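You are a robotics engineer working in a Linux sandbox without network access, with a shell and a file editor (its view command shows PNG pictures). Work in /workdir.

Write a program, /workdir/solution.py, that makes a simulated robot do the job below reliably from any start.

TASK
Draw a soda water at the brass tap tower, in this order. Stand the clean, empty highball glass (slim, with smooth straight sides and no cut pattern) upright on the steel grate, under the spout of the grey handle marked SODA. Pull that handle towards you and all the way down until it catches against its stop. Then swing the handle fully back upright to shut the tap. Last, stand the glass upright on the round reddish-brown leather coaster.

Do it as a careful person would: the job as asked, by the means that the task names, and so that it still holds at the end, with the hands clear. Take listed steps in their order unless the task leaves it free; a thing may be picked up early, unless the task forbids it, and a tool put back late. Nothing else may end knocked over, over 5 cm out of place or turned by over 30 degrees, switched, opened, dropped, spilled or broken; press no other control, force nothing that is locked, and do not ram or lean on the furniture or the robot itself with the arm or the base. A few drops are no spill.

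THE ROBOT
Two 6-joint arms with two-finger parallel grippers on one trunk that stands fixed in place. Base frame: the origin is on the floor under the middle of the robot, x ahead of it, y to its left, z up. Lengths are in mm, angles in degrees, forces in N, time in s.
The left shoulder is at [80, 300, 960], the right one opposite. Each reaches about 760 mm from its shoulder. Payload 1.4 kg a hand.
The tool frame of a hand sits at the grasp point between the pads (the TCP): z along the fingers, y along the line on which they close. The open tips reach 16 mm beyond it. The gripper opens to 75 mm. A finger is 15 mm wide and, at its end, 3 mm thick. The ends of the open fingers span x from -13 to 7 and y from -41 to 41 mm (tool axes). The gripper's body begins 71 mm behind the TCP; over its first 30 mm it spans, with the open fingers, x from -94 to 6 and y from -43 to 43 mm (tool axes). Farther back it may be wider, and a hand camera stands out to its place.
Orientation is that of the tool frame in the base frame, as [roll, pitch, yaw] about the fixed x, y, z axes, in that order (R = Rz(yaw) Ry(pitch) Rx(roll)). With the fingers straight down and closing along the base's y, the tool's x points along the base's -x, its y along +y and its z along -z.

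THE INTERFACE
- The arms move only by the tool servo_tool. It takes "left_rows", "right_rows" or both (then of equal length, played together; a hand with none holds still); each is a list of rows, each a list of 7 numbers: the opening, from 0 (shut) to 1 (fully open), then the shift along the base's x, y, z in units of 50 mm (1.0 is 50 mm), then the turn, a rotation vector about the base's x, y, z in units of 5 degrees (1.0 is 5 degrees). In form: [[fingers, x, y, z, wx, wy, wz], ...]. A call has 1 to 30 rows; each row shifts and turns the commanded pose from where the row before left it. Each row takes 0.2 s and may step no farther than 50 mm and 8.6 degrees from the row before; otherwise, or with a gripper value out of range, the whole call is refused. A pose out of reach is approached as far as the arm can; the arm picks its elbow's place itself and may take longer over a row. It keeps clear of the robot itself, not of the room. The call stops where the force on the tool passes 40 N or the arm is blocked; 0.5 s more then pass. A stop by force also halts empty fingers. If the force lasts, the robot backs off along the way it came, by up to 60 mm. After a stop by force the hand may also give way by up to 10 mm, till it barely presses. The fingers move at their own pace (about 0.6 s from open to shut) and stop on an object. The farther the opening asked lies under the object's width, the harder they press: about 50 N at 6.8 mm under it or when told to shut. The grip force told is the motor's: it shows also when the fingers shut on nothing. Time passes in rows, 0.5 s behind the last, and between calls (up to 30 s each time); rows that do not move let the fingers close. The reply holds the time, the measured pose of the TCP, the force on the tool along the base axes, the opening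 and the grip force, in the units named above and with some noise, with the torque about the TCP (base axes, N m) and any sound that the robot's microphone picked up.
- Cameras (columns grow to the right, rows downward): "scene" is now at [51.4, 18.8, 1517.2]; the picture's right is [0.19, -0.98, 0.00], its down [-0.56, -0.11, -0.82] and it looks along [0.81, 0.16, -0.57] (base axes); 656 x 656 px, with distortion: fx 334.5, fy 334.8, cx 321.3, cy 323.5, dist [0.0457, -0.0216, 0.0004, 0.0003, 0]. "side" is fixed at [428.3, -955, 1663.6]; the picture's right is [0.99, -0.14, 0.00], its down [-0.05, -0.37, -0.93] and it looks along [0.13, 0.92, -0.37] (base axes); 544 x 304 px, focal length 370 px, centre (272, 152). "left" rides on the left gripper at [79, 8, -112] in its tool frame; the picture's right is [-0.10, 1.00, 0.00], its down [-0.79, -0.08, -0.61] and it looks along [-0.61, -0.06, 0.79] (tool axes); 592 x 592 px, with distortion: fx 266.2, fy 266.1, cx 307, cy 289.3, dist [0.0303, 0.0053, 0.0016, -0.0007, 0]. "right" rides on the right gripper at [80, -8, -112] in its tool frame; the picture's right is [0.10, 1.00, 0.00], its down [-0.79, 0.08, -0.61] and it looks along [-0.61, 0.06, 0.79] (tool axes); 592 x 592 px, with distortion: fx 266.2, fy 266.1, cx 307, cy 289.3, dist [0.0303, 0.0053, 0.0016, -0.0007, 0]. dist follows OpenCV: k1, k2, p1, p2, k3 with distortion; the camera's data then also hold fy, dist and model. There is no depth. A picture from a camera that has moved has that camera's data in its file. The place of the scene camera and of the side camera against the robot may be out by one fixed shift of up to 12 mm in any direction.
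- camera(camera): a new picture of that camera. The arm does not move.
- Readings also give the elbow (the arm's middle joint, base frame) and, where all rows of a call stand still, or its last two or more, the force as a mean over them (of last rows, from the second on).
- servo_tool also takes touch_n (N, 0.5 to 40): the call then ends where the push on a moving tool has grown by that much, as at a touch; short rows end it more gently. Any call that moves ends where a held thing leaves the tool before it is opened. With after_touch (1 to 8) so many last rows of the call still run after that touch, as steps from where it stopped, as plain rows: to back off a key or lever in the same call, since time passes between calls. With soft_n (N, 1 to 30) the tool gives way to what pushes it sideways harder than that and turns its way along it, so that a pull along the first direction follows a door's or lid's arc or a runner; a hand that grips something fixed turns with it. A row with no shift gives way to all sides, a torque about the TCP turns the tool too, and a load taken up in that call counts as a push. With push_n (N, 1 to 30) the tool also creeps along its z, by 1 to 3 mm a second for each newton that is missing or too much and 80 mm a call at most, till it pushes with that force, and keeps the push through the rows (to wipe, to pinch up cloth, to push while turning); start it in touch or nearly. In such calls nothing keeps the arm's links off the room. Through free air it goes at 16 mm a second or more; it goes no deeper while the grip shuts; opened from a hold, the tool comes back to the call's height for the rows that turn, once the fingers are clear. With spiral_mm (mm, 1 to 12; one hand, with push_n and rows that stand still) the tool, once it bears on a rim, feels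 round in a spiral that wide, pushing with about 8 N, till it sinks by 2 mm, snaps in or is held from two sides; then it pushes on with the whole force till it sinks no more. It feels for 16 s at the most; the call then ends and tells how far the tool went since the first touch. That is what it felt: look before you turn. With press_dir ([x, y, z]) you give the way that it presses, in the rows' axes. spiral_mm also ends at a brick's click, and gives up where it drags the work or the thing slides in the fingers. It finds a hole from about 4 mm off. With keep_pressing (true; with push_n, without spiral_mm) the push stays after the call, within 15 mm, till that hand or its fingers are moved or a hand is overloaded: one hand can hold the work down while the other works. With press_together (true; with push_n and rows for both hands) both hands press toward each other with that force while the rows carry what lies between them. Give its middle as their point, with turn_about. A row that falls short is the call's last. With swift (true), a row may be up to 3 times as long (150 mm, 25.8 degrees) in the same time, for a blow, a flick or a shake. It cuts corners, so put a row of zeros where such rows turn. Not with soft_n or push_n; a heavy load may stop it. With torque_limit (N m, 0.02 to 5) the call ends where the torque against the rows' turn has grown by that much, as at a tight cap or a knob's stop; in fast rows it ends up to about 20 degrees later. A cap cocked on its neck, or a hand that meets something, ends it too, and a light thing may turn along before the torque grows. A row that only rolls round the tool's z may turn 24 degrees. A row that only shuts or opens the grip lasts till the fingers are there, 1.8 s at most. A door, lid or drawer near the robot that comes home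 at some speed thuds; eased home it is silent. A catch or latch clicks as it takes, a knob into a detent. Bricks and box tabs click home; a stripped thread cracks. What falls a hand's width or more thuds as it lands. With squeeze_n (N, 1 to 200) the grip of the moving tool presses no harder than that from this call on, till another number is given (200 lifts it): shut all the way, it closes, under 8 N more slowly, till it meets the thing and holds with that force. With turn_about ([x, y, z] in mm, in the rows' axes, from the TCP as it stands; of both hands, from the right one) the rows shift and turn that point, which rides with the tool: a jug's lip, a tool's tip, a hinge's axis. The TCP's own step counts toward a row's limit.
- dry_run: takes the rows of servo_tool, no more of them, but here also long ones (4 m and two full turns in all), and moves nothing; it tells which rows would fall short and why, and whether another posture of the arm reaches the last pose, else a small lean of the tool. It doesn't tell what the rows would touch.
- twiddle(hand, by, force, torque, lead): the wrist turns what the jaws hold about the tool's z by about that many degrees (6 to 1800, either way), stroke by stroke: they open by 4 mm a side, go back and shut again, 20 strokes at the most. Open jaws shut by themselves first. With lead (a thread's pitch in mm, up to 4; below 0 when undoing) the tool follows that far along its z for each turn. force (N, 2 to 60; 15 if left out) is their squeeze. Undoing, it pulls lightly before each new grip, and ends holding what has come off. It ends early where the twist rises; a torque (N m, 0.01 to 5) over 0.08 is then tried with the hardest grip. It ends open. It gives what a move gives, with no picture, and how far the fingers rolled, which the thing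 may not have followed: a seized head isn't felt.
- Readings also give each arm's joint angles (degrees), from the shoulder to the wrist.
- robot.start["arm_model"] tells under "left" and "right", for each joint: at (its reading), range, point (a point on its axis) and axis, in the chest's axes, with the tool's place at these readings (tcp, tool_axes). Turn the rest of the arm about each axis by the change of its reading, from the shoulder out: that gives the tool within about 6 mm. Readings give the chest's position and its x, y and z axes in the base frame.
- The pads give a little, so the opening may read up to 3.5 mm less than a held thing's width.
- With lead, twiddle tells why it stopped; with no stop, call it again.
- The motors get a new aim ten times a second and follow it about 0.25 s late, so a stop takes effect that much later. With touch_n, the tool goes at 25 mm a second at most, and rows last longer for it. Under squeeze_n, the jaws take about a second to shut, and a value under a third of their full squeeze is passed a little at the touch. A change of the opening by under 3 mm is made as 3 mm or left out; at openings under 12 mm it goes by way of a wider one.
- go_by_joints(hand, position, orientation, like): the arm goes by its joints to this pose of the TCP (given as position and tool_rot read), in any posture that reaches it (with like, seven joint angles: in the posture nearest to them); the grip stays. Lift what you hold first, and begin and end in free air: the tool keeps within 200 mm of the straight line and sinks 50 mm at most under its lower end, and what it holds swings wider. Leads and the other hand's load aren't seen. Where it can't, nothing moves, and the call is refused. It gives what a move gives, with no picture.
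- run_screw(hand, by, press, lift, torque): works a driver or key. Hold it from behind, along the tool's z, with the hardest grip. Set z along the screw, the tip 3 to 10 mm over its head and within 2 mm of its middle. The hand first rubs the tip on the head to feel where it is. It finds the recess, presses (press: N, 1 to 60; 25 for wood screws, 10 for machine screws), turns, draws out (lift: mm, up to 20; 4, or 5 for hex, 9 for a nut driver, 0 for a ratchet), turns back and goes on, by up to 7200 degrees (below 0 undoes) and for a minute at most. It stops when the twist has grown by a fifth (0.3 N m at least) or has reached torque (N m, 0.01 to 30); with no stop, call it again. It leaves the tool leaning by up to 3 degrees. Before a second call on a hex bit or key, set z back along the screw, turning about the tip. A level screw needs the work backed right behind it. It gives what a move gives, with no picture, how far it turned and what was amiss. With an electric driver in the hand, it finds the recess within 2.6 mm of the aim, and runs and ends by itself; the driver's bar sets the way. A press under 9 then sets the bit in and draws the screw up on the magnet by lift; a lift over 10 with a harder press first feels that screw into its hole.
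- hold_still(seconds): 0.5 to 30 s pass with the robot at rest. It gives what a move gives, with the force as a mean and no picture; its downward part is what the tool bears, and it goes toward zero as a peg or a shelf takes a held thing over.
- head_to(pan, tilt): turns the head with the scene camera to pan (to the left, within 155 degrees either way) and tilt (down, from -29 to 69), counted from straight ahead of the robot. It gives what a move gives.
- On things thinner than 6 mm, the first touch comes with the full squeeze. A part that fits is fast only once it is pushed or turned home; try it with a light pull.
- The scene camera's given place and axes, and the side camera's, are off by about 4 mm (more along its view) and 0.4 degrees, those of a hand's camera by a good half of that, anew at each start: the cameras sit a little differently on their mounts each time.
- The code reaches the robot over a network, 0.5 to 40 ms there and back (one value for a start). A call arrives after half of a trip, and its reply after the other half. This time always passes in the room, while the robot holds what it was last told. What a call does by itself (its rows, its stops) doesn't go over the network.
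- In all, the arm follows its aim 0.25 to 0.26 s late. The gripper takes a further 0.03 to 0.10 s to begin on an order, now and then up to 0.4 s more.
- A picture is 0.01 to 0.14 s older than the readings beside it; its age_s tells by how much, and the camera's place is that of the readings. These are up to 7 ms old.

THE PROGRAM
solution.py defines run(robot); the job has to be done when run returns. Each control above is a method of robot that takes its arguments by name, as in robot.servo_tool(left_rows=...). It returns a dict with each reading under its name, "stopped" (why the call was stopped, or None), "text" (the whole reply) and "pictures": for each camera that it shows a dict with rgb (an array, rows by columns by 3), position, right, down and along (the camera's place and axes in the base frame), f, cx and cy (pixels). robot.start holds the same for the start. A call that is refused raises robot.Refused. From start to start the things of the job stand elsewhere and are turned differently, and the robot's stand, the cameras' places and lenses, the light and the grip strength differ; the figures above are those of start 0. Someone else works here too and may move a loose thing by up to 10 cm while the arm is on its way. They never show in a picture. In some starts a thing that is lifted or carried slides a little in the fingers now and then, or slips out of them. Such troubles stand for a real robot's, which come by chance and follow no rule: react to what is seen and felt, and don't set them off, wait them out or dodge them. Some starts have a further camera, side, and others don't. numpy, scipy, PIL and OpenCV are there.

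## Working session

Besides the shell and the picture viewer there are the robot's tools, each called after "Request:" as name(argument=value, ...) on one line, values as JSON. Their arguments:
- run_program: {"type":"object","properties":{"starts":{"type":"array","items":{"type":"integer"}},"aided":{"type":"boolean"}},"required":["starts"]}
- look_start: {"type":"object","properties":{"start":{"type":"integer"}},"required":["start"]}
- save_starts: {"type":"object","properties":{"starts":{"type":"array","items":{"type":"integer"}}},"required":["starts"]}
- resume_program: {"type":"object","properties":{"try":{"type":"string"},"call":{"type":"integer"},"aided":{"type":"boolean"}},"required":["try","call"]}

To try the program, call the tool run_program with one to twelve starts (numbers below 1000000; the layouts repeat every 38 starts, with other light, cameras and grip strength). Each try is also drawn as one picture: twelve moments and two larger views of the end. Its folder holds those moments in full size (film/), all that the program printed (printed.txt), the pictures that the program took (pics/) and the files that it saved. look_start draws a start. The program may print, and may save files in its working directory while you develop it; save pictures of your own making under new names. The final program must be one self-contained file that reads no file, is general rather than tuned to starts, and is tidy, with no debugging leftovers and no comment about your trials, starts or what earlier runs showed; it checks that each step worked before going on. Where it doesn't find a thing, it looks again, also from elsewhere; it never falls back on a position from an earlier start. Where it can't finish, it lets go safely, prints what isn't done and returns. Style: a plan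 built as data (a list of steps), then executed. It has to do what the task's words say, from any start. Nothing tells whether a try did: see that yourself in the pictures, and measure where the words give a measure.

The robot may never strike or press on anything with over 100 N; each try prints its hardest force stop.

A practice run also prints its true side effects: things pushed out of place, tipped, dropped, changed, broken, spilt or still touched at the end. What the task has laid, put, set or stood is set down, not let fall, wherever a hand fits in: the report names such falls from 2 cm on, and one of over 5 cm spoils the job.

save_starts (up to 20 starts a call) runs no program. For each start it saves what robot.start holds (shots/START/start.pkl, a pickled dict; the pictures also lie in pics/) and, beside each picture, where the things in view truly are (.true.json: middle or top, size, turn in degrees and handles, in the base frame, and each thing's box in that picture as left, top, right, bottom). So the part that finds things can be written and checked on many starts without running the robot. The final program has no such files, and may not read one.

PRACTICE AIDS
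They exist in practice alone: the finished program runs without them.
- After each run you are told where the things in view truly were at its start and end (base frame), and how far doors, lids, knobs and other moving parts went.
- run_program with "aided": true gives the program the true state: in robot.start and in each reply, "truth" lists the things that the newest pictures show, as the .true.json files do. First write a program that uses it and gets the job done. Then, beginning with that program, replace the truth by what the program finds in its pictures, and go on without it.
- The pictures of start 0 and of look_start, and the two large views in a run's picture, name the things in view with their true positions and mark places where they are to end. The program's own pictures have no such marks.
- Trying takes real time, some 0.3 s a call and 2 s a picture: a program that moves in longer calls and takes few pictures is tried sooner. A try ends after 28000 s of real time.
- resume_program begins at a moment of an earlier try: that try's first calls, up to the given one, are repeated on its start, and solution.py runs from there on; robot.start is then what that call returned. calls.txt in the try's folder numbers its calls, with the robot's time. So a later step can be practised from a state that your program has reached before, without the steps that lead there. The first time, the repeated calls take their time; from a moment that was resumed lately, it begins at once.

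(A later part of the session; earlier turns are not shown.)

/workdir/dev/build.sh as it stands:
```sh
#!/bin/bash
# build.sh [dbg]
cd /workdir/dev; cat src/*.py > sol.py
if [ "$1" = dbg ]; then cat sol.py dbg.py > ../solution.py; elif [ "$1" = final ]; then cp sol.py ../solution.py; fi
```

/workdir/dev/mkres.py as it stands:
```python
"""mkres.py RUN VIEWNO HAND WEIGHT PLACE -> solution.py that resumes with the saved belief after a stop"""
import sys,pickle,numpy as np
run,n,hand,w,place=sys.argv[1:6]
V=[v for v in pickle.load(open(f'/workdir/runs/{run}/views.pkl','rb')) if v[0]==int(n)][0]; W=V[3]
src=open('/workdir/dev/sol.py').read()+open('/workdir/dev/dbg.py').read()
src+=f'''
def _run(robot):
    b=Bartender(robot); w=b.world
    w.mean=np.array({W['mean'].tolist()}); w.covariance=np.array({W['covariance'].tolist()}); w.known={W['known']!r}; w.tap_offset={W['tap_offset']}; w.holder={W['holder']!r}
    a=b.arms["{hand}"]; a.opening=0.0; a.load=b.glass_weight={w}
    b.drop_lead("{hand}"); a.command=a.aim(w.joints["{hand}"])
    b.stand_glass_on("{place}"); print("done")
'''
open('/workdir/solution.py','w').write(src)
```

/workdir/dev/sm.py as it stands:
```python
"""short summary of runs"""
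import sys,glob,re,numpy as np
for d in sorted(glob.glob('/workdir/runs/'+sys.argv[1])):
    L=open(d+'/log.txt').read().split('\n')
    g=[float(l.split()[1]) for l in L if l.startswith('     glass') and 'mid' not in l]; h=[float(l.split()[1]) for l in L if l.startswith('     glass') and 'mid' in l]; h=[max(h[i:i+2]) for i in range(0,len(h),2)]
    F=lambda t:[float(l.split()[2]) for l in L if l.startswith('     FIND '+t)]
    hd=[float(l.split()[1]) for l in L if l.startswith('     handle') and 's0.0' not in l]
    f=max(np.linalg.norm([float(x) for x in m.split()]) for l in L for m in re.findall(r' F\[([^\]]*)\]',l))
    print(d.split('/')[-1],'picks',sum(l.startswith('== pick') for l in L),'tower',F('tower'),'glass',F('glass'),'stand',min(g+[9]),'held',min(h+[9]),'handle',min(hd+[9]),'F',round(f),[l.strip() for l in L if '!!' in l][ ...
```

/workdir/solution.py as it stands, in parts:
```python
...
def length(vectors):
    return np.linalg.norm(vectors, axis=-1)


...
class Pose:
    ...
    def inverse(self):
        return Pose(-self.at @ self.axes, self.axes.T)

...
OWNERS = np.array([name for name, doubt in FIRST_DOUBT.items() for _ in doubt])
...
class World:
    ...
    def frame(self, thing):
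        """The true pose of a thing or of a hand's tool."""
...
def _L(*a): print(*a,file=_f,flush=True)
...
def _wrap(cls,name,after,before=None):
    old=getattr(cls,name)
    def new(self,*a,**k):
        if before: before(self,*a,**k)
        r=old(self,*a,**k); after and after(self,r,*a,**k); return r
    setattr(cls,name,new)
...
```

```bash
cd /workdir; grep -v "  try \|tower 0" runs/019_start116/log.txt | cut -c1-170 | head -40
```

```text
== stand_glass_on coaster
== put_aside right
== rest_glass right
#1 170.9 r relax at [ 584.7   35.5 1152.3] F[2. 1. 1.] w0.0 glass [ 594.6   40.8 1048.2]
#2 172.5 r open at [ 584.5   35.7 1152.3] F[-1.  0. -0.] w75.1
#3 175.6 r n13 at [ 475.  -32. 1172.] err [ 1.2 -0.2 -0.4] 0.3 q3 108 F[3. 1. 1.] w75.1
#4 180.4 r n21 at [ 308. -296. 1180.] err [-2.8 -0.3  0.9] 0.2 q3 98 F[ 0.  2. -2.] w75.1
#5 PIC scene |G [570.0, 45.0] z950.0 t1 |C [592.0, -142.0] |tap 0.0 [630.0, 170.0]
#6 PIC left |G [570.0, 47.0] z950.0 t1
#7 PIC right |G [570.0, 46.0] z950.0 t1
     FIND glass 0.36 [571.6  49.2 950.2]
     FIND coaster 0.51 [ 595.  -137.9  950.1]
== pick right (20, 0, 7, 0, 82) [571.8  49.1 950.2] 34 1.5
#8 193.6 r n22 at [ 471.  -22. 1055.] err [ 0.9 -1.6  2.6] 0.1 q3 110 F[ 1. -1.  2.] w75.1
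#9 194.3 r n1 at [ 471.  -21. 1052.] err [ 0.6 -0.8  0.3] 0.1 q3 110 F[ 1. -1.  2.] w75.1
#10 PIC right |G [571.0, 45.0] z950.0 t1
     glass 0.36 s1.0 [569.   50.9 950.2]
#11 195.6 r n1 at [ 466.  -19. 1045.] err [-0.5  1.1 -6.5] 0.6 q3 112 F[4. 2. 1.] w75.1
#12 196.3 r n1 at [ 468.  -20. 1049.] err [ 0.5 -0.5 -2.5] 0.4 q3 111 F[ 0.  0. -4.] w75.1
#13 197.0 r n1 at [ 467.  -19. 1055.] err [0.3 1.1 2.9] 0.5 q3 111 F[ 2. -0. -3.] w75.1
#14 199.0 r n7 at [ 520.   18. 1039.] err [-0.2  1.1  7. ] 1.0 q3 98 F[-5. -2. -0.] w75.1
#15 PIC right |G [570.0, 46.0] z950.0 t1
     glass 0.33 s1.0 [570.2  47.5 950.2]
#16 200.2 r n1 at [ 521.   18. 1034.] err [0.7 2.3 1.5] 0.5 q3 98 F[0. 1. 3.] w75.1
#17 200.9 r n1 at [ 520.   16. 1030.] err [-0.2 -0.6 -2.1] 0.5 q3 98 F[ 1.  0. -2.] w75.1
#18 202.9 r n7 at [ 574.   51. 1034.] err [ 0.2 -1.7  0.8] 0.3 q3 77 F[-7. -3. -2.] w75.1
#19 PIC right
     glass 0.29 s0.8 [570.4  48.9 950.2]
#20 204.2 r n1 at [ 577.   53. 1033.] err [-0.3  0.3  0.9] 0.3 q3 76 F[-10.  -5.  -3.] w75.1
#21 205.7 r close at [ 576.2   54.2 1033.2] F[-5. -2. -0.] w63.2
#22 207.3 r n5 at [ 576.   53. 1041.] err [ 0.6 -0.7 -3.3] 0.1 q3 74 F[-4. -2. -8.] w63.2 glass [569.   48.2 958.1]
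== carry coaster [ 595.  -137.9  954.1] 17 1.5
#23 PIC right |G [570.0, 44.0] z959.0 t1
     glass 0.29 s0.7 mid [571.5  49.6] z 958.9 t 0.8 grip [19.9 -0.   6.2  0.3 83.9]
     glass 0.28 s0.8 mid [571.5  49.7] z 958.7 t 0.8 grip [19.9 -0.   6.1  0.3 84.3]
#24 PIC scene
     FIND coaster 0.11 [ 594.8 -137.1  950.1]
#25 211.3 r n2 at [ 577.   53. 1052.] err [ 0.1  0.6 -9.8] 0.8 q3 72 F[-4. -1. -7.] w63.2 glass [570.8  48.8 968.4]
#26 PIC right |G [571.0, 44.0] z969.0 t1
     glass 0.24 s0.7 mid [570.9  49.2] z 968.5 t 0.7 grip [19.8 -0.   6.9  0.5 83.8]
```

```bash
cd /workdir/dev; cat > mv.py <<'EOF'

# ======== dev: pretend that things were moved ========
_todo=['glass','coaster']
def _fake(s,r,*things):
    w=s.world; rng=np.random.default_rng(int(abs(w['tower'][1])*1000))
    t=None
    if _todo[:1]==['glass']: t=_todo.pop(0)
    elif _todo and s.glass_weight>4: t=_todo.pop(0)
    if not t: return
    for _ in range(500):
        a,d=rng.uniform(0,7),rng.uniform(25,100); p=w[t]+d*np.array([np.cos(a),np.sin(a),0]); rel=w.frame('tower').inverse()(p)
        if -175<rel[0]<110 and -390<rel[1]<-145 and length((p-w['glass' if t=='coaster' else 'coaster'])[:2])>90: break
    _L('>>> FAKE',t,w[t],'->',p); w.mean[OWNERS==t]=p
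_wrap(Bartender,'look_around',_fake)
EOF
./build.sh dbg; cat mv.py >> ../solution.py
```

```text
(no output)
```

Request:
run_program(starts=[119,120,121,122,123,124,125,126], aided=true)

```text
start 119: the program ran to its end; ended at 289 s after 193 calls; force stops 0; side effects: none; picture: runs/020_start119/film.png
truly, at the start (base frame, mm): highball glass middle [674.0, 69.0, 1023.0], turned -74.0 degrees; soda tap stand top [560.0, 170.0, 962.0], turned -90.0 degrees; soda tap middle [630.0, 170.0, 1324.0], turned to 0.0 degrees (shut 0.0, open 40.0); coaster middle [684.0, -118.0, 952.0], turned 85.0 degrees; glass washer power switch middle [395.0, -500.0, 854.0], turned to 36.0 degrees (shut 0.0, open 36.0); napkin bundle middle [568.0, -587.0, 1040.0], turned 70.0 degrees; soda bottle middle [220.0, 620.0, 900.0], turned 90.0 degrees; water glass middle [600.0, -599.0, 1003.0], turned 90.0 degrees; rinser star middle [510.0, 630.0, 975.0], slid to -0.0 (shut 0.0, open 8.0); whisky bottle middle [540.0, -754.0, 1077.0], turned 78.0 degrees; tonic tap middle [630.0, 300.0, 1324.0], turned to 0.0 degrees (shut 0.0, open 40.0); glass washer wash key middle [404.0, -830.0, 855.0], slid to -0.0 (shut 0.0, open 3.0)
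truly, at the end (base frame, mm): highball glass middle [688.0, -115.0, 1026.0], turned -131.0 degrees; soda tap stand top [560.0, 170.0, 962.0], turned -90.0 degrees; soda tap middle [630.0, 170.0, 1324.0], turned to 0.0 degrees (shut 0.0, open 40.0); coaster middle [684.0, -118.0, 952.0], turned 85.0 degrees; tonic tap middle [630.0, 300.0, 1324.0], turned to 0.0 degrees (shut 0.0, open 40.0); pale ale tap middle [630.0, 430.0, 1324.0], turned to 0.0 degrees (shut 0.0, open 40.0); glass washer power switch middle [395.0, -500.0, 854.0], turned to 36.0 degrees (shut 0.0, open 36.0); napkin bundle middle [568.0, -587.0, 1040.0], turned 70.0 degrees; used shot glass middle [684.0, -344.0, 980.0], turned 127.0 degrees; soda bottle middle [220.0, 620.0, 900.0], turned 90.0 degrees
truly, parts that move: soda tap turns from 0 (shut) to 40 (open) degrees: 0 at the start, 0 to 40 on the way, 0 at the end; glass washer power switch turns from 0 (shut) to 36 (open) degrees: 36 at the start, 36 to 36 on the way, 36 at the end; rinser star slides from 0 (shut) to 8 (open) mm: -0 at the start, -0 to -0 on the way, -0 at the end; tonic tap turns from 0 (shut) to 40 (open) degrees: 0 at the start, 0 to 0 on the way, 0 at the end; glass washer wash key slides from 0 (shut) to 3 (open) mm: -0 at the start, -0 to -0 on the way, -0 at the end; pale ale tap turns from 0 (shut) to 40 (open) degrees: 0 at the start, 0 to 0 on the way, 0 at the end
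Trying again: the glass is not where it was.
Trying again: the coaster is not where it was.
The soda water stands on the coaster.

start 120: the program ran to its end; ended at 287 s after 199 calls; force stops 0; side effects: none; picture: runs/020_start120/film.png
truly, at the start (base frame, mm): highball glass middle [499.0, -155.0, 1023.0], turned 9.0 degrees; soda tap stand top [510.0, 120.0, 962.0], turned -90.0 degrees; soda tap middle [580.0, 120.0, 1324.0], turned to 0.0 degrees (shut 0.0, open 40.0); coaster middle [713.0, -149.0, 952.0], turned 55.0 degrees; glass washer power switch middle [345.0, -550.0, 854.0], turned to 36.0 degrees (shut 0.0, open 36.0); rinser star middle [460.0, 580.0, 975.0], slid to -0.0 (shut 0.0, open 8.0); napkin bundle middle [518.0, -637.0, 1040.0], turned 70.0 degrees; soda bottle middle [170.0, 570.0, 900.0], turned 90.0 degrees; water glass middle [550.0, -649.0, 1003.0], turned 90.0 degrees; tonic tap middle [580.0, 250.0, 1324.0], turned to 0.0 degrees (shut 0.0, open 40.0); pale ale tap middle [580.0, 380.0, 1324.0], turned to 0.0 degrees (shut 0.0, open 40.0); used shot glass middle [634.0, -394.0, 980.0], turned 127.0 degrees; used rocks glass middle [646.0, -461.0, 994.0], turned 114.0 degrees; whisky bottle middle [490.0, -804.0, 1077.0], turned 78.0 degrees
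truly, at the end (base frame, mm): highball glass middle [707.0, -149.0, 1026.0], turned 8.0 degrees; soda tap stand top [510.0, 120.0, 962.0], turned -90.0 degrees; soda tap middle [580.0, 120.0, 1324.0], turned to -0.0 degrees (shut 0.0, open 40.0); coaster middle [713.0, -149.0, 952.0], turned 55.0 degrees; tonic tap middle [580.0, 250.0, 1324.0], turned to 0.0 degrees (shut 0.0, open 40.0); pale ale tap middle [580.0, 380.0, 1324.0], turned to 0.0 degrees (shut 0.0, open 40.0); rinser star middle [460.0, 580.0, 975.0], slid to -0.0 (shut 0.0, open 8.0); used shot glass middle [634.0, -394.0, 980.0], turned 127.0 degrees; glass washer power switch middle [345.0, -550.0, 854.0], turned to 36.0 degrees (shut 0.0, open 36.0); napkin bundle middle [518.0, -637.0, 1040.0], turned 70.0 degrees; used rocks glass middle [646.0, -461.0, 994.0], turned 114.0 degrees; soda bottle middle [170.0, 570.0, 900.0], turned 90.0 degrees
truly, parts that move: soda tap turns from 0 (shut) to 40 (open) degrees: 0 at the start, 0 to 40 on the way, -0 at the end; glass washer power switch turns from 0 (shut) to 36 (open) degrees: 36 at the start, 36 to 36 on the way, 36 at the end; rinser star slides from 0 (shut) to 8 (open) mm: -0 at the start, -0 to -0 on the way, -0 at the end; tonic tap turns from 0 (shut) to 40 (open) degrees: 0 at the start, 0 to 0 on the way, 0 at the end; pale ale tap turns from 0 (shut) to 40 (open) degrees: 0 at the start, 0 to 0 on the way, 0 at the end
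Trying again: the glass is not where it was.
Trying again: the coaster is not where it was.
The soda water stands on the coaster.

start 121: the program ran to its end; ended at 281 s after 191 calls; force stops 0; side effects: none; picture: runs/020_start121/film.png
truly, at the start (base frame, mm): highball glass middle [655.0, -11.0, 1023.0], turned -105.0 degrees; soda tap stand top [560.0, 120.0, 962.0], turned -90.0 degrees; soda tap middle [630.0, 120.0, 1324.0], turned to 0.0 degrees (shut 0.0, open 40.0); coaster middle [671.0, -190.0, 952.0], turned 168.0 degrees; glass washer power switch middle [395.0, -550.0, 854.0], turned to 36.0 degrees (shut 0.0, open 36.0); soda bottle middle [220.0, 570.0, 900.0], turned 90.0 degrees; rinser star middle [510.0, 580.0, 975.0], slid to -0.0 (shut 0.0, open 8.0); napkin bundle middle [568.0, -637.0, 1040.0], turned 70.0 degrees; water glass middle [600.0, -649.0, 1003.0], turned 90.0 degrees; tonic tap middle [630.0, 250.0, 1324.0], turned to 0.0 degrees (shut 0.0, open 40.0); pale ale tap middle [630.0, 380.0, 1324.0], turned to 0.0 degrees (shut 0.0, open 40.0)
truly, at the end (base frame, mm): highball glass middle [669.0, -192.0, 1026.0], turned -122.0 degrees; soda tap stand top [560.0, 120.0, 962.0], turned -90.0 degrees; soda tap middle [630.0, 120.0, 1324.0], turned to 0.0 degrees (shut 0.0, open 40.0); coaster middle [671.0, -190.0, 952.0], turned 168.0 degrees; tonic tap middle [630.0, 250.0, 1324.0], turned to 0.0 degrees (shut 0.0, open 40.0); pale ale tap middle [630.0, 380.0, 1324.0], turned to 0.0 degrees (shut 0.0, open 40.0); soda bottle middle [220.0, 570.0, 900.0], turned 90.0 degrees; glass washer power switch middle [395.0, -550.0, 854.0], turned to 36.0 degrees (shut 0.0, open 36.0); napkin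 bundle middle [568.0, -637.0, 1040.0], turned 70.0 degrees; used shot glass middle [684.0, -394.0, 980.0], turned 127.0 degrees
truly, parts that move: soda tap turns from 0 (shut) to 40 (open) degrees: 0 at the start, 0 to 40 on the way, 0 at the end; glass washer power switch turns from 0 (shut) to 36 (open) degrees: 36 at the start, 36 to 36 on the way, 36 at the end; rinser star slides from 0 (shut) to 8 (open) mm: -0 at the start, -0 to -0 on the way, -0 at the end; tonic tap turns from 0 (shut) to 40 (open) degrees: 0 at the start, 0 to 0 on the way, 0 at the end; pale ale tap turns from 0 (shut) to 40 (open) degrees: 0 at the start, 0 to 0 on the way, 0 at the end
Trying again: the glass is not where it was.
Trying again: the coaster is not where it was.
The soda water stands on the coaster.

start 122: the program ran to its end; ended at 280 s after 198 calls; force stops 0; side effects: none; picture: runs/020_start122/film.png
truly, at the start (base frame, mm): highball glass middle [515.0, -34.0, 1023.0], turned 176.0 degrees; soda tap stand top [510.0, 120.0, 962.0], turned -90.0 degrees; soda tap middle [580.0, 120.0, 1324.0], turned to 0.0 degrees (shut 0.0, open 40.0); coaster middle [615.0, -152.0, 952.0], turned -67.0 degrees; glass washer power switch middle [345.0, -550.0, 854.0], turned to 36.0 degrees (shut 0.0, open 36.0); rinser star middle [460.0, 580.0, 975.0], slid to -0.0 (shut 0.0, open 8.0); napkin bundle middle [518.0, -637.0, 1040.0], turned 70.0 degrees; soda bottle middle [170.0, 570.0, 900.0], turned 90.0 degrees; water glass middle [550.0, -649.0, 1003.0], turned 90.0 degrees; tonic tap middle [580.0, 250.0, 1324.0], turned to 0.0 degrees (shut 0.0, open 40.0); pale ale tap middle [580.0, 380.0, 1324.0], turned to 0.0 degrees (shut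 0.0, open 40.0); used shot glass middle [634.0, -394.0, 980.0], turned 127.0 degrees; used rocks glass middle [646.0, -461.0, 994.0], turned 114.0 degrees; whisky bottle middle [490.0, -804.0, 1077.0], turned 78.0 degrees
truly, at the end (base frame, mm): highball glass middle [624.0, -152.0, 1026.0], turned 160.0 degrees; soda tap stand top [510.0, 120.0, 962.0], turned -90.0 degrees; soda tap middle [580.0, 120.0, 1324.0], turned to -0.0 degrees (shut 0.0, open 40.0); coaster middle [615.0, -152.0, 952.0], turned -67.0 degrees; tonic tap middle [580.0, 250.0, 1324.0], turned to 0.0 degrees (shut 0.0, open 40.0); pale ale tap middle [580.0, 380.0, 1324.0], turned to 0.0 degrees (shut 0.0, open 40.0); rinser star middle [460.0, 580.0, 975.0], slid to -0.0 (shut 0.0, open 8.0); used shot glass middle [634.0, -394.0, 980.0], turned 127.0 degrees; soda bottle middle [170.0, 570.0, 900.0], turned 90.0 degrees; used rocks glass middle [646.0, -461.0, 994.0], turned 114.0 degrees
truly, parts that move: soda tap turns from 0 (shut) to 40 (open) degrees: 0 at the start, 0 to 40 on the way, -0 at the end; glass washer power switch turns from 0 (shut) to 36 (open) degrees: 36 at the start, 36 to 36 on the way, 36 at the end; rinser star slides from 0 (shut) to 8 (open) mm: -0 at the start, -0 to -0 on the way, -0 at the end; tonic tap turns from 0 (shut) to 40 (open) degrees: 0 at the start, 0 to 0 on the way, 0 at the end; pale ale tap turns from 0 (shut) to 40 (open) degrees: 0 at the start, 0 to 0 on the way, 0 at the end
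Trying again: the glass is not where it was.
The soda water stands on the coaster.

start 123: the program ran to its end; ended at 289 s after 195 calls; force stops 0; side effects: none; picture: runs/020_start123/film.png
truly, at the start (base frame, mm): highball glass middle [486.0, -63.0, 1023.0], turned 92.0 degrees; soda tap stand top [510.0, 120.0, 962.0], turned -90.0 degrees; soda tap middle [580.0, 120.0, 1324.0], turned to 0.0 degrees (shut 0.0, open 40.0); coaster middle [645.0, -78.0, 952.0], turned -45.0 degrees; glass washer power switch middle [345.0, -550.0, 854.0], turned to 36.0 degrees (shut 0.0, open 36.0); rinser star middle [460.0, 580.0, 975.0], slid to -0.0 (shut 0.0, open 8.0); napkin bundle middle [518.0, -637.0, 1040.0], turned 70.0 degrees; soda bottle middle [170.0, 570.0, 900.0], turned 90.0 degrees; water glass middle [550.0, -649.0, 1003.0], turned 90.0 degrees; tonic tap middle [580.0, 250.0, 1324.0], turned to 0.0 degrees (shut 0.0, open 40.0); used shot glass middle [634.0, -394.0, 980.0], turned 127.0 degrees; pale ale tap middle [580.0, 380.0, 1324.0], turned to 0.0 degrees (shut 0.0, open 40.0); used rocks glass middle [646.0, -461.0, 994.0], turned 114.0 degrees; whisky bottle middle [490.0, -804.0, 1077.0], turned 78.0 degrees
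truly, at the end (base frame, mm): highball glass middle [649.0, -76.0, 1026.0], turned 84.0 degrees; soda tap stand top [510.0, 120.0, 962.0], turned -90.0 degrees; soda tap middle [580.0, 120.0, 1324.0], turned to -0.0 degrees (shut 0.0, open 40.0); coaster middle [645.0, -78.0, 952.0], turned -45.0 degrees; tonic tap middle [580.0, 250.0, 1324.0], turned to 0.0 degrees (shut 0.0, open 40.0); pale ale tap middle [580.0, 380.0, 1324.0], turned to 0.0 degrees (shut 0.0, open 40.0); rinser star middle [460.0, 580.0, 975.0], slid to -0.0 (shut 0.0, open 8.0); used shot glass middle [634.0, -394.0, 980.0], turned 127.0 degrees; napkin bundle middle [518.0, -637.0, 1040.0], turned 70.0 degrees; used rocks glass middle [646.0, -461.0, 994.0], turned 114.0 degrees; soda bottle middle [170.0, 570.0, 900.0], turned 90.0 degrees
truly, parts that move: soda tap turns from 0 (shut) to 40 (open) degrees: 0 at the start, 0 to 40 on the way, -0 at the end; glass washer power switch turns from 0 (shut) to 36 (open) degrees: 36 at the start, 36 to 36 on the way, 36 at the end; rinser star slides from 0 (shut) to 8 (open) mm: -0 at the start, -0 to -0 on the way, -0 at the end; tonic tap turns from 0 (shut) to 40 (open) degrees: 0 at the start, 0 to 0 on the way, 0 at the end; pale ale tap turns from 0 (shut) to 40 (open) degrees: 0 at the start, 0 to 0 on the way, 0 at the end
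Trying again: the glass is not where it was.
The soda water stands on the coaster.

start 124: the program ran to its end; ended at 364 s after 243 calls; force stops 0; side effects: none; picture: runs/020_start124/film.png
truly, at the start (base frame, mm): highball glass middle [490.0, -104.0, 1023.0], turned -9.0 degrees; soda tap stand top [510.0, 120.0, 962.0], turned -90.0 degrees; soda tap middle [580.0, 120.0, 1324.0], turned to 0.0 degrees (shut 0.0, open 40.0); coaster middle [644.0, -263.0, 952.0], turned -61.0 degrees; glass washer power switch middle [345.0, -550.0, 854.0], turned to 36.0 degrees (shut 0.0, open 36.0); rinser star middle [460.0, 580.0, 975.0], slid to -0.0 (shut 0.0, open 8.0); napkin bundle middle [518.0, -637.0, 1040.0], turned 70.0 degrees; soda bottle middle [170.0, 570.0, 900.0], turned 90.0 degrees; water glass middle [550.0, -649.0, 1003.0], turned 90.0 degrees; tonic tap middle [580.0, 250.0, 1324.0], turned to 0.0 degrees (shut 0.0, open 40.0); pale ale tap middle [580.0, 380.0, 1324.0], turned to 0.0 degrees (shut 0.0, open 40.0); used shot glass middle [634.0, -394.0, 980.0], turned 127.0 degrees; used rocks glass middle [646.0, -461.0, 994.0], turned 114.0 degrees; whisky bottle middle [490.0, -804.0, 1077.0], turned 78.0 degrees
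truly, at the end (base frame, mm): highball glass middle [649.0, -261.0, 1026.0], turned -32.0 degrees; soda tap stand top [510.0, 120.0, 962.0], turned -90.0 degrees; soda tap middle [580.0, 120.0, 1324.0], turned to -0.0 degrees (shut 0.0, open 40.0); coaster middle [644.0, -263.0, 952.0], turned -61.0 degrees; tonic tap middle [580.0, 250.0, 1324.0], turned to 0.0 degrees (shut 0.0, open 40.0); pale ale tap middle [580.0, 380.0, 1324.0], turned to 0.0 degrees (shut 0.0, open 40.0); rinser star middle [460.0, 580.0, 975.0], slid to -0.0 (shut 0.0, open 8.0); used shot glass middle [634.0, -394.0, 980.0], turned 127.0 degrees; glass washer power switch middle [345.0, -550.0, 854.0], turned to 36.0 degrees (shut 0.0, open 36.0); soda bottle middle [170.0, 570.0, 900.0], turned 90.0 degrees; used rocks glass middle [646.0, -461.0, 994.0], turned 114.0 degrees
truly, parts that move: soda tap turns from 0 (shut) to 40 (open) degrees: 0 at the start, 0 to 40 on the way, -0 at the end; glass washer power switch turns from 0 (shut) to 36 (open) degrees: 36 at the start, 36 to 36 on the way, 36 at the end; rinser star slides from 0 (shut) to 8 (open) mm: -0 at the start, -0 to -0 on the way, -0 at the end; tonic tap turns from 0 (shut) to 40 (open) degrees: 0 at the start, 0 to 0 on the way, 0 at the end; pale ale tap turns from 0 (shut) to 40 (open) degrees: 0 at the start, 0 to 0 on the way, 0 at the end
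Trying again: the glass is not where it was.
Trying again: the glass has slid in the fingers.
Trying again: the glass has slid in the fingers.
Trying again: the coaster is not where it was.
The soda water stands on the coaster.

start 125: the program ran to its end; ended at 319 s after 211 calls; force stops 0; side effects: none; picture: runs/020_start125/film.png
truly, at the start (base frame, mm): highball glass middle [496.0, -52.0, 1023.0], turned 155.0 degrees; soda tap stand top [560.0, 170.0, 962.0], turned -90.0 degrees; soda tap middle [630.0, 170.0, 1324.0], turned to 0.0 degrees (shut 0.0, open 40.0); coaster middle [618.0, -24.0, 952.0], turned -112.0 degrees; glass washer power switch middle [395.0, -500.0, 854.0], turned to 36.0 degrees (shut 0.0, open 36.0); napkin bundle middle [568.0, -587.0, 1040.0], turned 70.0 degrees; soda bottle middle [220.0, 620.0, 900.0], turned 90.0 degrees; rinser star middle [510.0, 630.0, 975.0], slid to -0.0 (shut 0.0, open 8.0); water glass middle [600.0, -599.0, 1003.0], turned 90.0 degrees; whisky bottle middle [540.0, -754.0, 1077.0], turned 78.0 degrees; tonic tap middle [630.0, 300.0, 1324.0], turned to 0.0 degrees (shut 0.0, open 40.0); glass washer wash key middle [404.0, -830.0, 855.0], slid to -0.0 (shut 0.0, open 3.0)
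truly, at the end (base frame, mm): highball glass middle [623.0, -21.0, 1026.0], turned 163.0 degrees; soda tap stand top [560.0, 170.0, 962.0], turned -90.0 degrees; soda tap middle [630.0, 170.0, 1324.0], turned to -0.0 degrees (shut 0.0, open 40.0); coaster middle [618.0, -24.0, 952.0], turned -112.0 degrees; tonic tap middle [630.0, 300.0, 1324.0], turned to 0.0 degrees (shut 0.0, open 40.0); pale ale tap middle [630.0, 430.0, 1324.0], turned to 0.0 degrees (shut 0.0, open 40.0); glass washer power switch middle [395.0, -500.0, 854.0], turned to 36.0 degrees (shut 0.0, open 36.0); napkin bundle middle [568.0, -587.0, 1040.0], turned 70.0 degrees; rinser star middle [510.0, 630.0, 975.0], slid to -0.0 (shut 0.0, open 8.0); soda bottle middle [220.0, 620.0, 900.0], turned 90.0 degrees; used shot glass middle [684.0, -344.0, 980.0], turned 127.0 degrees
truly, parts that move: soda tap turns from 0 (shut) to 40 (open) degrees: 0 at the start, 0 to 40 on the way, -0 at the end; glass washer power switch turns from 0 (shut) to 36 (open) degrees: 36 at the start, 36 to 36 on the way, 36 at the end; rinser star slides from 0 (shut) to 8 (open) mm: -0 at the start, -0 to -0 on the way, -0 at the end; tonic tap turns from 0 (shut) to 40 (open) degrees: 0 at the start, 0 to 0 on the way, 0 at the end; glass washer wash key slides from 0 (shut) to 3 (open) mm: -0 at the start, -0 to -0 on the way, -0 at the end; pale ale tap turns from 0 (shut) to 40 (open) degrees: 0 at the start, 0 to 0 on the way, 0 at the end
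Trying again: the glass is not where it was.
Trying again: the glass has slid in the fingers.
The soda water stands on the coaster.

start 126: the program ran to its end; ended at 250 s after 173 calls; force stops 0; side effects: none; picture: runs/020_start126/film.png
truly, at the start (base frame, mm): highball glass middle [659.0, -62.0, 1023.0], turned -169.0 degrees; soda tap stand top [510.0, 120.0, 962.0], turned -90.0 degrees; soda tap middle [580.0, 120.0, 1324.0], turned to 0.0 degrees (shut 0.0, open 40.0); coaster middle [504.0, -176.0, 952.0], turned 20.0 degrees; glass washer power switch middle [345.0, -550.0, 854.0], turned to 36.0 degrees (shut 0.0, open 36.0); rinser star middle [460.0, 580.0, 975.0], slid to -0.0 (shut 0.0, open 8.0); napkin bundle middle [518.0, -637.0, 1040.0], turned 70.0 degrees; soda bottle middle [170.0, 570.0, 900.0], turned 90.0 degrees; water glass middle [550.0, -649.0, 1003.0], turned 90.0 degrees; tonic tap middle [580.0, 250.0, 1324.0], turned to 0.0 degrees (shut 0.0, open 40.0); used shot glass middle [634.0, -394.0, 980.0], turned 127.0 degrees; pale ale tap middle [580.0, 380.0, 1324.0], turned to 0.0 degrees (shut 0.0, open 40.0); used rocks glass middle [646.0, -461.0, 994.0], turned 114.0 degrees; whisky bottle middle [490.0, -804.0, 1077.0], turned 78.0 degrees
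truly, at the end (base frame, mm): highball glass middle [518.0, -182.0, 1026.0], turned -176.0 degrees; soda tap stand top [510.0, 120.0, 962.0], turned -90.0 degrees; soda tap middle [580.0, 120.0, 1324.0], turned to -0.0 degrees (shut 0.0, open 40.0); coaster middle [504.0, -176.0, 952.0], turned 20.0 degrees; tonic tap middle [580.0, 250.0, 1324.0], turned to 0.0 degrees (shut 0.0, open 40.0); pale ale tap middle [580.0, 380.0, 1324.0], turned to 0.0 degrees (shut 0.0, open 40.0); rinser star middle [460.0, 580.0, 975.0], slid to -0.0 (shut 0.0, open 8.0); used shot glass middle [634.0, -394.0, 980.0], turned 127.0 degrees; used rocks glass middle [646.0, -461.0, 994.0], turned 114.0 degrees; soda bottle middle [170.0, 570.0, 900.0], turned 90.0 degrees
truly, parts that move: soda tap turns from 0 (shut) to 40 (open) degrees: 0 at the start, 0 to 40 on the way, -0 at the end; glass washer power switch turns from 0 (shut) to 36 (open) degrees: 36 at the start, 36 to 36 on the way, 36 at the end; rinser star slides from 0 (shut) to 8 (open) mm: -0 at the start, -0 to -0 on the way, -0 at the end; tonic tap turns from 0 (shut) to 40 (open) degrees: 0 at the start, 0 to 0 on the way, 0 at the end; pale ale tap turns from 0 (shut) to 40 (open) degrees: 0 at the start, 0 to 0 on the way, 0 at the end
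Trying again: the glass is not where it was.
Trying again: the coaster is not where it was.
The soda water stands on the coaster.
```

```bash
cd /workdir; python dev/sm.py '020*' | cut -c1-260; grep -v "  try " runs/020_start126/log.txt | sed -n '/FAKE coaster/,$p' | grep -v "tower 0" | cut -c1-170 | head -110
```

```text
020_start119 picks 4 tower [0.29] glass [0.26, 0.28, 0.32, 0.28, 0.33, 0.32, 0.31] stand 0.19 held 0.25 handle 0.45 F 20 []
020_start120 picks 4 tower [0.29] glass [0.28, 0.27, 0.38, 0.34, 0.36, 0.36, 0.33] stand 0.12 held 0.24 handle 0.43 F 18 []
020_start121 picks 4 tower [0.29] glass [0.34, 0.34, 0.34, 0.3, 0.34, 0.34, 0.33] stand 0.14 held 0.24 handle 0.43 F 16 []
020_start122 picks 4 tower [0.3] glass [0.39, 0.38, 0.39, 0.35, 0.37, 0.4, 0.36] stand 0.14 held 0.22 handle 0.41 F 17 []
020_start123 picks 4 tower [0.31] glass [0.3, 0.3, 0.34, 0.29, 0.31, 0.3, 0.33] stand 0.18 held 0.22 handle 0.39 F 18 []
020_start124 picks 6 tower [0.3] glass [0.28, 0.28, 0.33, 0.35, 0.38, 0.34, 0.39, 0.39, 0.32] stand 0.11 held 0.26 handle 0.4 F 26 []
020_start125 picks 5 tower [0.28] glass [0.33, 0.33, 0.36, 0.3, 0.24, 0.31, 0.44, 0.37] stand 0.15 held 0.22 handle 0.4 F 21 []
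020_start126 picks 3 tower [0.31] glass [0.29, 0.28, 0.32, 0.32, 0.35, 0.24] stand 0.13 held 0.21 handle 0.35 F 23 []
>>> FAKE coaster [ 510.4 -171.9  950.1] -> [ 557.7 -179.5  950.1]
== pick right (20, 0, 7, 0, 82) [511.1 121.3 962.2] 43 1.5
#103 166.2 r n24 at [ 421.   38. 1065.] err [0.1 1.2 0.3] 0.5 q3 108 F[-2. -2.  2.] w75.0
#104 166.9 r n1 at [ 422.   37. 1064.] err [ 1.   0.3 -0.5] 0.2 q3 109 F[2. 4. 2.] w75.0
#105 PIC right
     glass 0.26 s1.0 [511.3 120.7 962.2]
#106 169.4 r n7 at [ 465.   82. 1043.] err [-2.9 -1.2 -1.3] 0.5 q3 98 F[-3. -3. -2.] w75.0
#107 PIC right
     glass 0.27 s1.0 [509.6 124.5 962.1]
#108 170.8 r n1 at [ 468.   86. 1046.] err [1.  1.3 2.1] 0.5 q3 97 F[0. 0. 1.] w75.0
#109 171.5 r n1 at [ 469.   83. 1044.] err [ 1.3 -0.5  0.1] 0.2 q3 97 F[-0.  1.  3.] w75.0
#110 173.5 r n7 at [ 515.  128. 1045.] err [-0.2 -0.9  1.1] 0.2 q3 76 F[-6. -5. -2.] w75.0
#111 PIC right
     glass 0.26 s0.8 [510.9 124.6 961.9]
#112 174.9 r n1 at [ 515.  129. 1043.] err [-0.1 -1.  -1.2] 0.3 q3 76 F[-8. -6. -3.] w75.0
#113 176.7 r close at [ 515.   128.9 1041.4] F[-4. -4.  0.] w62.6
#114 178.0 r n4 at [ 514.  127. 1050.] err [ 0.2 -1.  -2.6] 0.3 q3 72 F[-6. -5. -8.] w62.6 glass [508.3 122.  970.4]
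== carry coaster [ 557.7 -179.5  954.1] 14 1.5
#115 PIC right |G [507.0, 118.0] z972.0 t1
     glass 0.27 s0.8 mid [510.1 121.9] z 970.3 t 1.3 grip [19.9  0.3  6.9  0.4 81.1]
     glass 0.27 s0.8 mid [510.1 121.9] z 970.1 t 1.2 grip [19.9  0.3  6.9  0.4 81.5]
#116 PIC scene
     FIND coaster 0.07 [ 557.6 -179.4  950.1]
#117 181.7 r n1 at [ 516.  128. 1055.] err [ 1.1  1.2 -5.4] 0.5 q3 73 F[ 3.  4. -4.] w62.6 glass [511.1 122.3 973.2]
#118 PIC right |G [509.0, 119.0] z975.0 t0
     glass 0.28 s0.8 mid [511.4 122.6] z 973.4 t 0.3 grip [20.   0.3  6.9  0.5 80.8]
     glass 0.26 s0.8 mid [511.3 122.5] z 973.1 t 0.5 grip [19.7  0.3  7.   0.4 81.3]
#119 183.7 r n3 at [ 521.  105. 1061.] err [1.7 1.2 1.8] 0.5 q3 77 F[ 8.  9. -1.] w62.6 glass [517.  100.1 980.2]
#120 PIC right |G [513.0, 96.0] z981.0 t1
     glass 0.26 s0.8 mid [516.5 100.9] z 979.6 t 1.2 grip [20.6  0.2  6.2  0.5 81.4]
     glass 0.15 s0.8 mid [517.  101.7] z 968.0 t 1.3 grip [20.7  0.1  5.6  0.2 93. ]
#121 185.5 r n3 at [ 523.   79. 1059.] err [ 0.3 -0.8 -0.6] 0.2 q3 81 F[ 3.  3. -3.] w62.6 glass [518.5  74.7 977.4]
#122 PIC right |G [515.0, 70.0] z981.0 t0
     glass 0.27 s0.8 mid [519.4  73.5] z 977.9 t 0.3 grip [20.5  0.3  5.9  0.5 81.3]
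     glass 0.18 s0.8 mid [519.8  73.8] z 966.6 t 0.8 grip [21.1  0.1  5.8  0.5 92.6]
#123 PIC scene
     FIND coaster 0.11 [ 557.6 -179.4  950.1]
#124 189.6 r n3 at [ 527.   55. 1057.] err [ 0.5 -0.3 -2. ] 0.3 q3 84 F[-0. -1. -5.] w62.6 glass [522.4  51.2 975.8]
#125 PIC right |G [518.0, 47.0] z979.0 t1
     glass 0.29 s0.8 mid [523.   51.4] z 976.3 t 0.4 grip [20.3  0.3  5.5  0.5 81.3]
     glass 0.16 s0.8 mid [523.2  51.9] z 965.0 t 0.1 grip [20.7  0.3  5.2  0.2 92.6]
#126 191.5 r n3 at [ 529.   31. 1060.] err [-0.2 -1.1  1.4] 0.1 q3 88 F[ 7.  6. -2.] w62.6 glass [525.   27.7 978.7]
#127 PIC right |G [520.0, 24.0] z981.0 t0
     glass 0.24 s0.8 mid [523.8  28. ] z 979.8 t 0.2 grip [20.5  0.3  5.9  0.5 81.1]
     glass 0.15 s0.8 mid [524.2  28.5] z 968.4 t 0.2 grip [20.7  0.3  5.3  0.3 92.6]
#128 193.4 r n3 at [ 534.    9. 1061.] err [0.2 0.2 0.9] 0.3 q3 91 F[ 0. -1. -5.] w62.6 glass [529.8   5.7 979.6]
#129 PIC right |G [526.0, 1.0] z980.0 t0
     glass 0.26 s0.8 mid [529.1   5.2] z 979.9 t 0.3 grip [20.8  0.3  6.7  0.7 80.7]
     glass 0.20 s0.7 mid [530.4   5.9] z 949.7 t 0.5 grip [ 21.    0.4   5.5   0.6 110.9]
#130 PIC scene
     FIND coaster 0.11 [ 557.5 -179.4  950.1]
#131 197.7 r n3 at [ 537.  -12. 1058.] err [-1.3  1.3 -0.3] 0.5 q3 94 F[ 1.  0. -4.] w62.6 glass [531.2 -15.6 977.6]
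#132 PIC right |G [529.0, -21.0] z979.0 t0
     glass 0.23 s0.8 mid [532.4 -15.8] z 978.4 t 0.2 grip [20.9  0.2  6.2  0.7 80.7]
     glass 0.18 s0.7 mid [533.7 -14.5] z 948.9 t 0.3 grip [ 21.    0.2   4.5   0.3 110.1]
#133 199.5 r n3 at [ 542.  -39. 1047.] err [ 1.3 -2.2  0.6] 0.5 q3 98 F[ 7.  3. -2.] w62.6 glass [536.6 -42.8 965.9]
#134 PIC right |G [533.0, -47.0] z966.0 t1
     glass 0.24 s0.8 mid [536.4 -42.8] z 966.3 t 0.5 grip [20.8  0.1  6.5  0.7 80.8]
     glass 0.17 s0.8 mid [537.  -42.1] z 954.5 t 0.6 grip [21.8 -0.1  6.   0.3 92.6]
#135 201.4 r n3 at [ 545.  -60. 1047.] err [-0.3 -0.1  0.5] 0.3 q3 101 F[ 1.  2. -5.] w62.6 glass [539.9 -63.7 966.1]
#136 PIC right |G [536.0, -67.0] z966.0 t0
     glass 0.25 s0.8 mid [539.3 -64. ] z 966.4 t 0.2 grip [20.8  0.1  6.3  0.7 81.1]
     glass 0.17 s0.8 mid [539.8 -63.5] z 954.8 t 0.9 grip [21.5  0.   5.9  0.4 92.7]
#137 PIC scene
     FIND coaster 0.11 [ 557.5 -179.4  950.1]
#138 205.5 r n3 at [ 548.  -84. 1053.] err [-0.8  0.5  1.4] 0.3 q3 102 F[-2. -1. -8.] w62.6 glass [542.4 -86.4 971.4]
#139 PIC right |G [539.0, -90.0] z971.0 t0
     glass 0.28 s0.8 mid [542.  -87.1] z 971.5 t 0.4 grip [20.2  0.2  6.9  0.8 81.7]
     glass 0.17 s0.8 mid [542.4 -86.9] z 959.8 t 0.5 grip [21.   0.1  6.7  0.7 93.4]
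#140 207.4 r n3 at [ 553. -106. 1052.] err [0.5 1.2 0.8] 0.3 q3 103 F[ 6.  3. -3.] w62.6 glass [ 546.8 -109.4  970.6]
#141 PIC right |G [544.0, -111.0] z970.0 t0
     glass 0.25 s0.8 mid [ 547.3 -108.9] z 971.2 t 0.0 grip [20.6  0.1  6.6  0.8 81.1]
     glass 0.16 s0.8 mid [ 547.9 -108.4] z 959.6 t 1.1 grip [21.6 -0.   6.3  0.4 92.7]
#142 209.4 r n3 at [ 557. -131. 1049.] err [ 0.9 -0.3 -1.9] 0.1 q3 105 F[ 4.  2. -3.] w62.6 glass [ 550.9 -133.8  967.9]
#143 PIC right |G [548.0, -136.0] z967.0 t0
     glass 0.26 s0.8 mid [ 550.8 -133.7] z 968.0 t 0.2 grip [20.5  0.   6.5  0.7 81. ]
     glass 0.25 s0.8 mid [ 551.2 -133.2] z 967.3 t 0.1 grip [20.5  0.   6.   0.4 81.9]
#144 PIC scene
     FIND coaster 0.18 [ 509.9 -172.7  950. ]
#145 213.7 r n3 at [ 561. -153. 1053.] err [0.8 0.2 1.5] 0.2 q3 105 F[ 7.  3. -2.] w62.6 glass [ 555.  -155.7  971.6]
#146 PIC right |G [551.0, -159.0] z970.0 t0
     glass 0.28 s0.8 mid [ 555.3 -155.9] z 971.1 t 0.2 grip [20.5  0.1  6.   0.7 81.3]
     glass 0.16 s0.8 mid [ 555.6 -155.6] z 959.7 t 1.3 grip [21.6 -0.   6.1  0.4 92.8]
#147 215.6 r n3 at [ 563. -179. 1052.] err [-0.6 -2.   0.4] 0.1 q3 106 F[ 3.  2. -3.] w62.6 glass [ 557.  -181.4  970.8]
#148 PIC right |G [553.0, -184.0] z970.0 t0
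     glass 0.29 s0.8 mid [ 557.1 -181.5] z 971.0 t 0.3 grip [20.2  0.3  5.8  0.7 81.2]
     glass 0.16 s0.8 mid [ 557.4 -181.3] z 959.6 t 0.4 grip [20.5  0.6  5.6  0.4 92.6]
#149 PIC scene
     FIND coaster 0.29 [ 510.  -172.2  950. ]
>>> Trying again: the coaster is not where it was.
== put_aside right
== rest_glass right
#150 221.3 r relax at [ 557.4 -179.9 1039.3] F[-3. -0. -1.] w62.6 glass [ 548.  -183.3  958.5]
#151 223.8 r relax at [ 557.  -179.5 1037.7] F[-0.  0. -0.] w62.6 glass [ 547.1 -182.7  957. ]
#152 225.2 r n4 at [ 557. -179. 1045.] err [ 1.   0.9 -4.6] 0.2 q3 104 F[ -4.  -1. -10.] w62.6 glass [ 549.5 -180.3  960.9]
== carry None [ 521.3 -180.5  954. ] 15 0.0
#153 PIC right |G [547.0, -186.0] z961.0 t4
     glass 0.26 s0.8 mid [ 550.9 -181.1] z 964.1 t 3.9 grip [20.4  0.3  5.8  0.4 81.1]
     glass 0.26 s0.8 mid [ 551.1 -181.1] z 963.7 t 3.7 grip [20.6  0.3  5.6  0.5 81.5]
#154 227.1 r n3 at [ 559. -179. 1053.] err [ 1.9 -0.2  1.5] 0.5 q3 107 F[ 5.  1. -4.] w62.6 glass [ 552.5 -181.2  971.8]
#155 PIC right |G [549.0, -185.0] z970.0 t0
     glass 0.29 s0.8 mid [ 553.3 -181. ] z 971.7 t 0.9 grip [20.   0.4  5.7  0.5 81.1]
     glass 0.15 s0.9 mid [ 558.7 -178.3] z 957.5 t 0.2 grip [20.9  0.4  0.  -0.7 95.4]
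#156 228.8 r n2 at [ 541. -178. 1050.] err [-0.1  0.7 -1.1] 0.1 q3 112 F[ 6.  1. -2.] w62.6 glass [ 536.  -179.7  969.1]
#157 PIC right |G [532.0, -185.0] z968.0 t1
     glass 0.29 s0.8 mid [ 536.3 -180.2] z 968.9 t 0.2 grip [20.1  0.5  5.4  0.5 81.2]
     glass 0.18 s0.8 mid [ 536.5 -180. ] z 957.6 t 0.6 grip [20.5  0.5  5.3  0.3 92.4]
#158 230.5 r n2 at [ 526. -177. 1054.] err [-0.2  1.   2.2] 0.6 q3 115 F[ 5.  1. -1.] w62.6 glass [ 522.  -179.2  972.5]
#159 PIC right |G [516.0, -184.0] z971.0 t1
     glass 0.28 s0.8 mid [ 521.3 -179.6] z 972.3 t 0.6 grip [20.1  0.6  5.3  0.5 81.3]
```

```bash
cd /workdir; for r in 122 123 125; do echo == $r; grep "FAKE\|FIND coaster\|>>>" runs/020_start$r/log.txt | cut -c1-120; done
```

```text
== 122
     FIND coaster 0.45 [ 620.7 -151.4  950. ]
>>> FAKE glass [519.6 -35.5 950.3] -> [457.9 -99.9 950.3]
>>> Trying again: the glass is not where it was.
     FIND coaster 0.55 [ 620.9 -152.   950. ]
     FIND coaster 0.57 [ 622.  -151.6  950.1]
     FIND coaster 0.58 [ 621.6 -151.5  950.1]
>>> FAKE coaster [ 621.6 -151.5  950.1] -> [569.6 -66.4 950.1]
     FIND coaster 0.14 [ 617.9 -150.4  950. ]
     FIND coaster 0.11 [569.5 -66.3 950.1]
     FIND coaster 0.11 [569.5 -66.3 950.1]
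     FIND coaster 0.18 [ 625.2 -154.2  950. ]
     FIND coaster 0.15 [ 627.1 -158.9  950. ]
     FIND coaster 0.44 [ 620.7 -150.7  950. ]
     FIND coaster 0.29 [ 623.8 -152.5  950.1]
     FIND coaster 0.19 [ 624.1 -153.4  950.2]
     FIND coaster 0.34 [ 623.7 -153.5  950.1]
     FIND coaster 0.36 [ 623.4 -153.4  950.1]
     FIND coaster 0.43 [ 623.  -152.6  950.1]
>>> The soda water stands on the coaster.
== 123
     FIND coaster 0.35 [645. -84. 950.]
>>> FAKE glass [484.2 -68.3 950.4] -> [511.8 -51.8 950.4]
>>> Trying again: the glass is not where it was.
     FIND coaster 0.46 [644.7 -84.2 950. ]
     FIND coaster 0.58 [645.4 -83.4 950.1]
     FIND coaster 0.59 [645.6 -83.2 950.1]
>>> FAKE coaster [645.6 -83.2 950.1] -> [673.1 -66.7 950.1]
     FIND coaster 0.11 [645.2 -83.1 950. ]
     FIND coaster 0.11 [673.2 -66.8 950.1]
     FIND coaster 0.06 [673.2 -66.8 950.1]
     FIND coaster 0.11 [673.2 -66.8 950.1]
     FIND coaster 0.17 [644.  -83.7 950. ]
     FIND coaster 0.15 [643.6 -85.9 950. ]
     FIND coaster 0.41 [645.8 -82.6 950. ]
     FIND coaster 0.27 [646.8 -84.  950. ]
     FIND coaster 0.34 [646.7 -84.  950. ]
     FIND coaster 0.38 [646.8 -84.2 950. ]
     FIND coaster 0.43 [646.9 -84.  950. ]
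>>> The soda water stands on the coaster.
== 125
     FIND coaster 0.43 [617.2 -25.2 950. ]
>>> FAKE glass [498.6 -51.2 950. ] -> [469.2 -29.7 950. ]
>>> Trying again: the glass is not where it was.
     FIND coaster 0.52 [617.  -25.2 950.1]
>>> Trying again: the glass has slid in the fingers.
     FIND coaster 0.56 [619.1 -24.9 950.1]
     FIND coaster 0.61 [620.3 -24.7 950.2]
     FIND coaster 0.61 [620.2 -24.5 950.2]
>>> FAKE coaster [620.2 -24.5 950.2] -> [590.8  -3.  950.2]
     FIND coaster 0.11 [590.7  -2.9 950.2]
     FIND coaster 0.11 [590.7  -2.9 950.2]
     FIND coaster 0.11 [590.7  -2.9 950.2]
     FIND coaster 0.04 [845.1 267.1 950. ]
     FIND coaster 0.04 [590.7  -2.9 950.2]
     FIND coaster 0.21 [618.8 -22.3 950. ]
     FIND coaster 0.20 [619.3 -22.9 950.1]
     FIND coaster 0.29 [620.4 -23.2 950. ]
     FIND coaster 0.30 [620.7 -23.3 950. ]
     FIND coaster 0.41 [620.6 -23.2 950. ]
>>> The soda water stands on the coaster.
```

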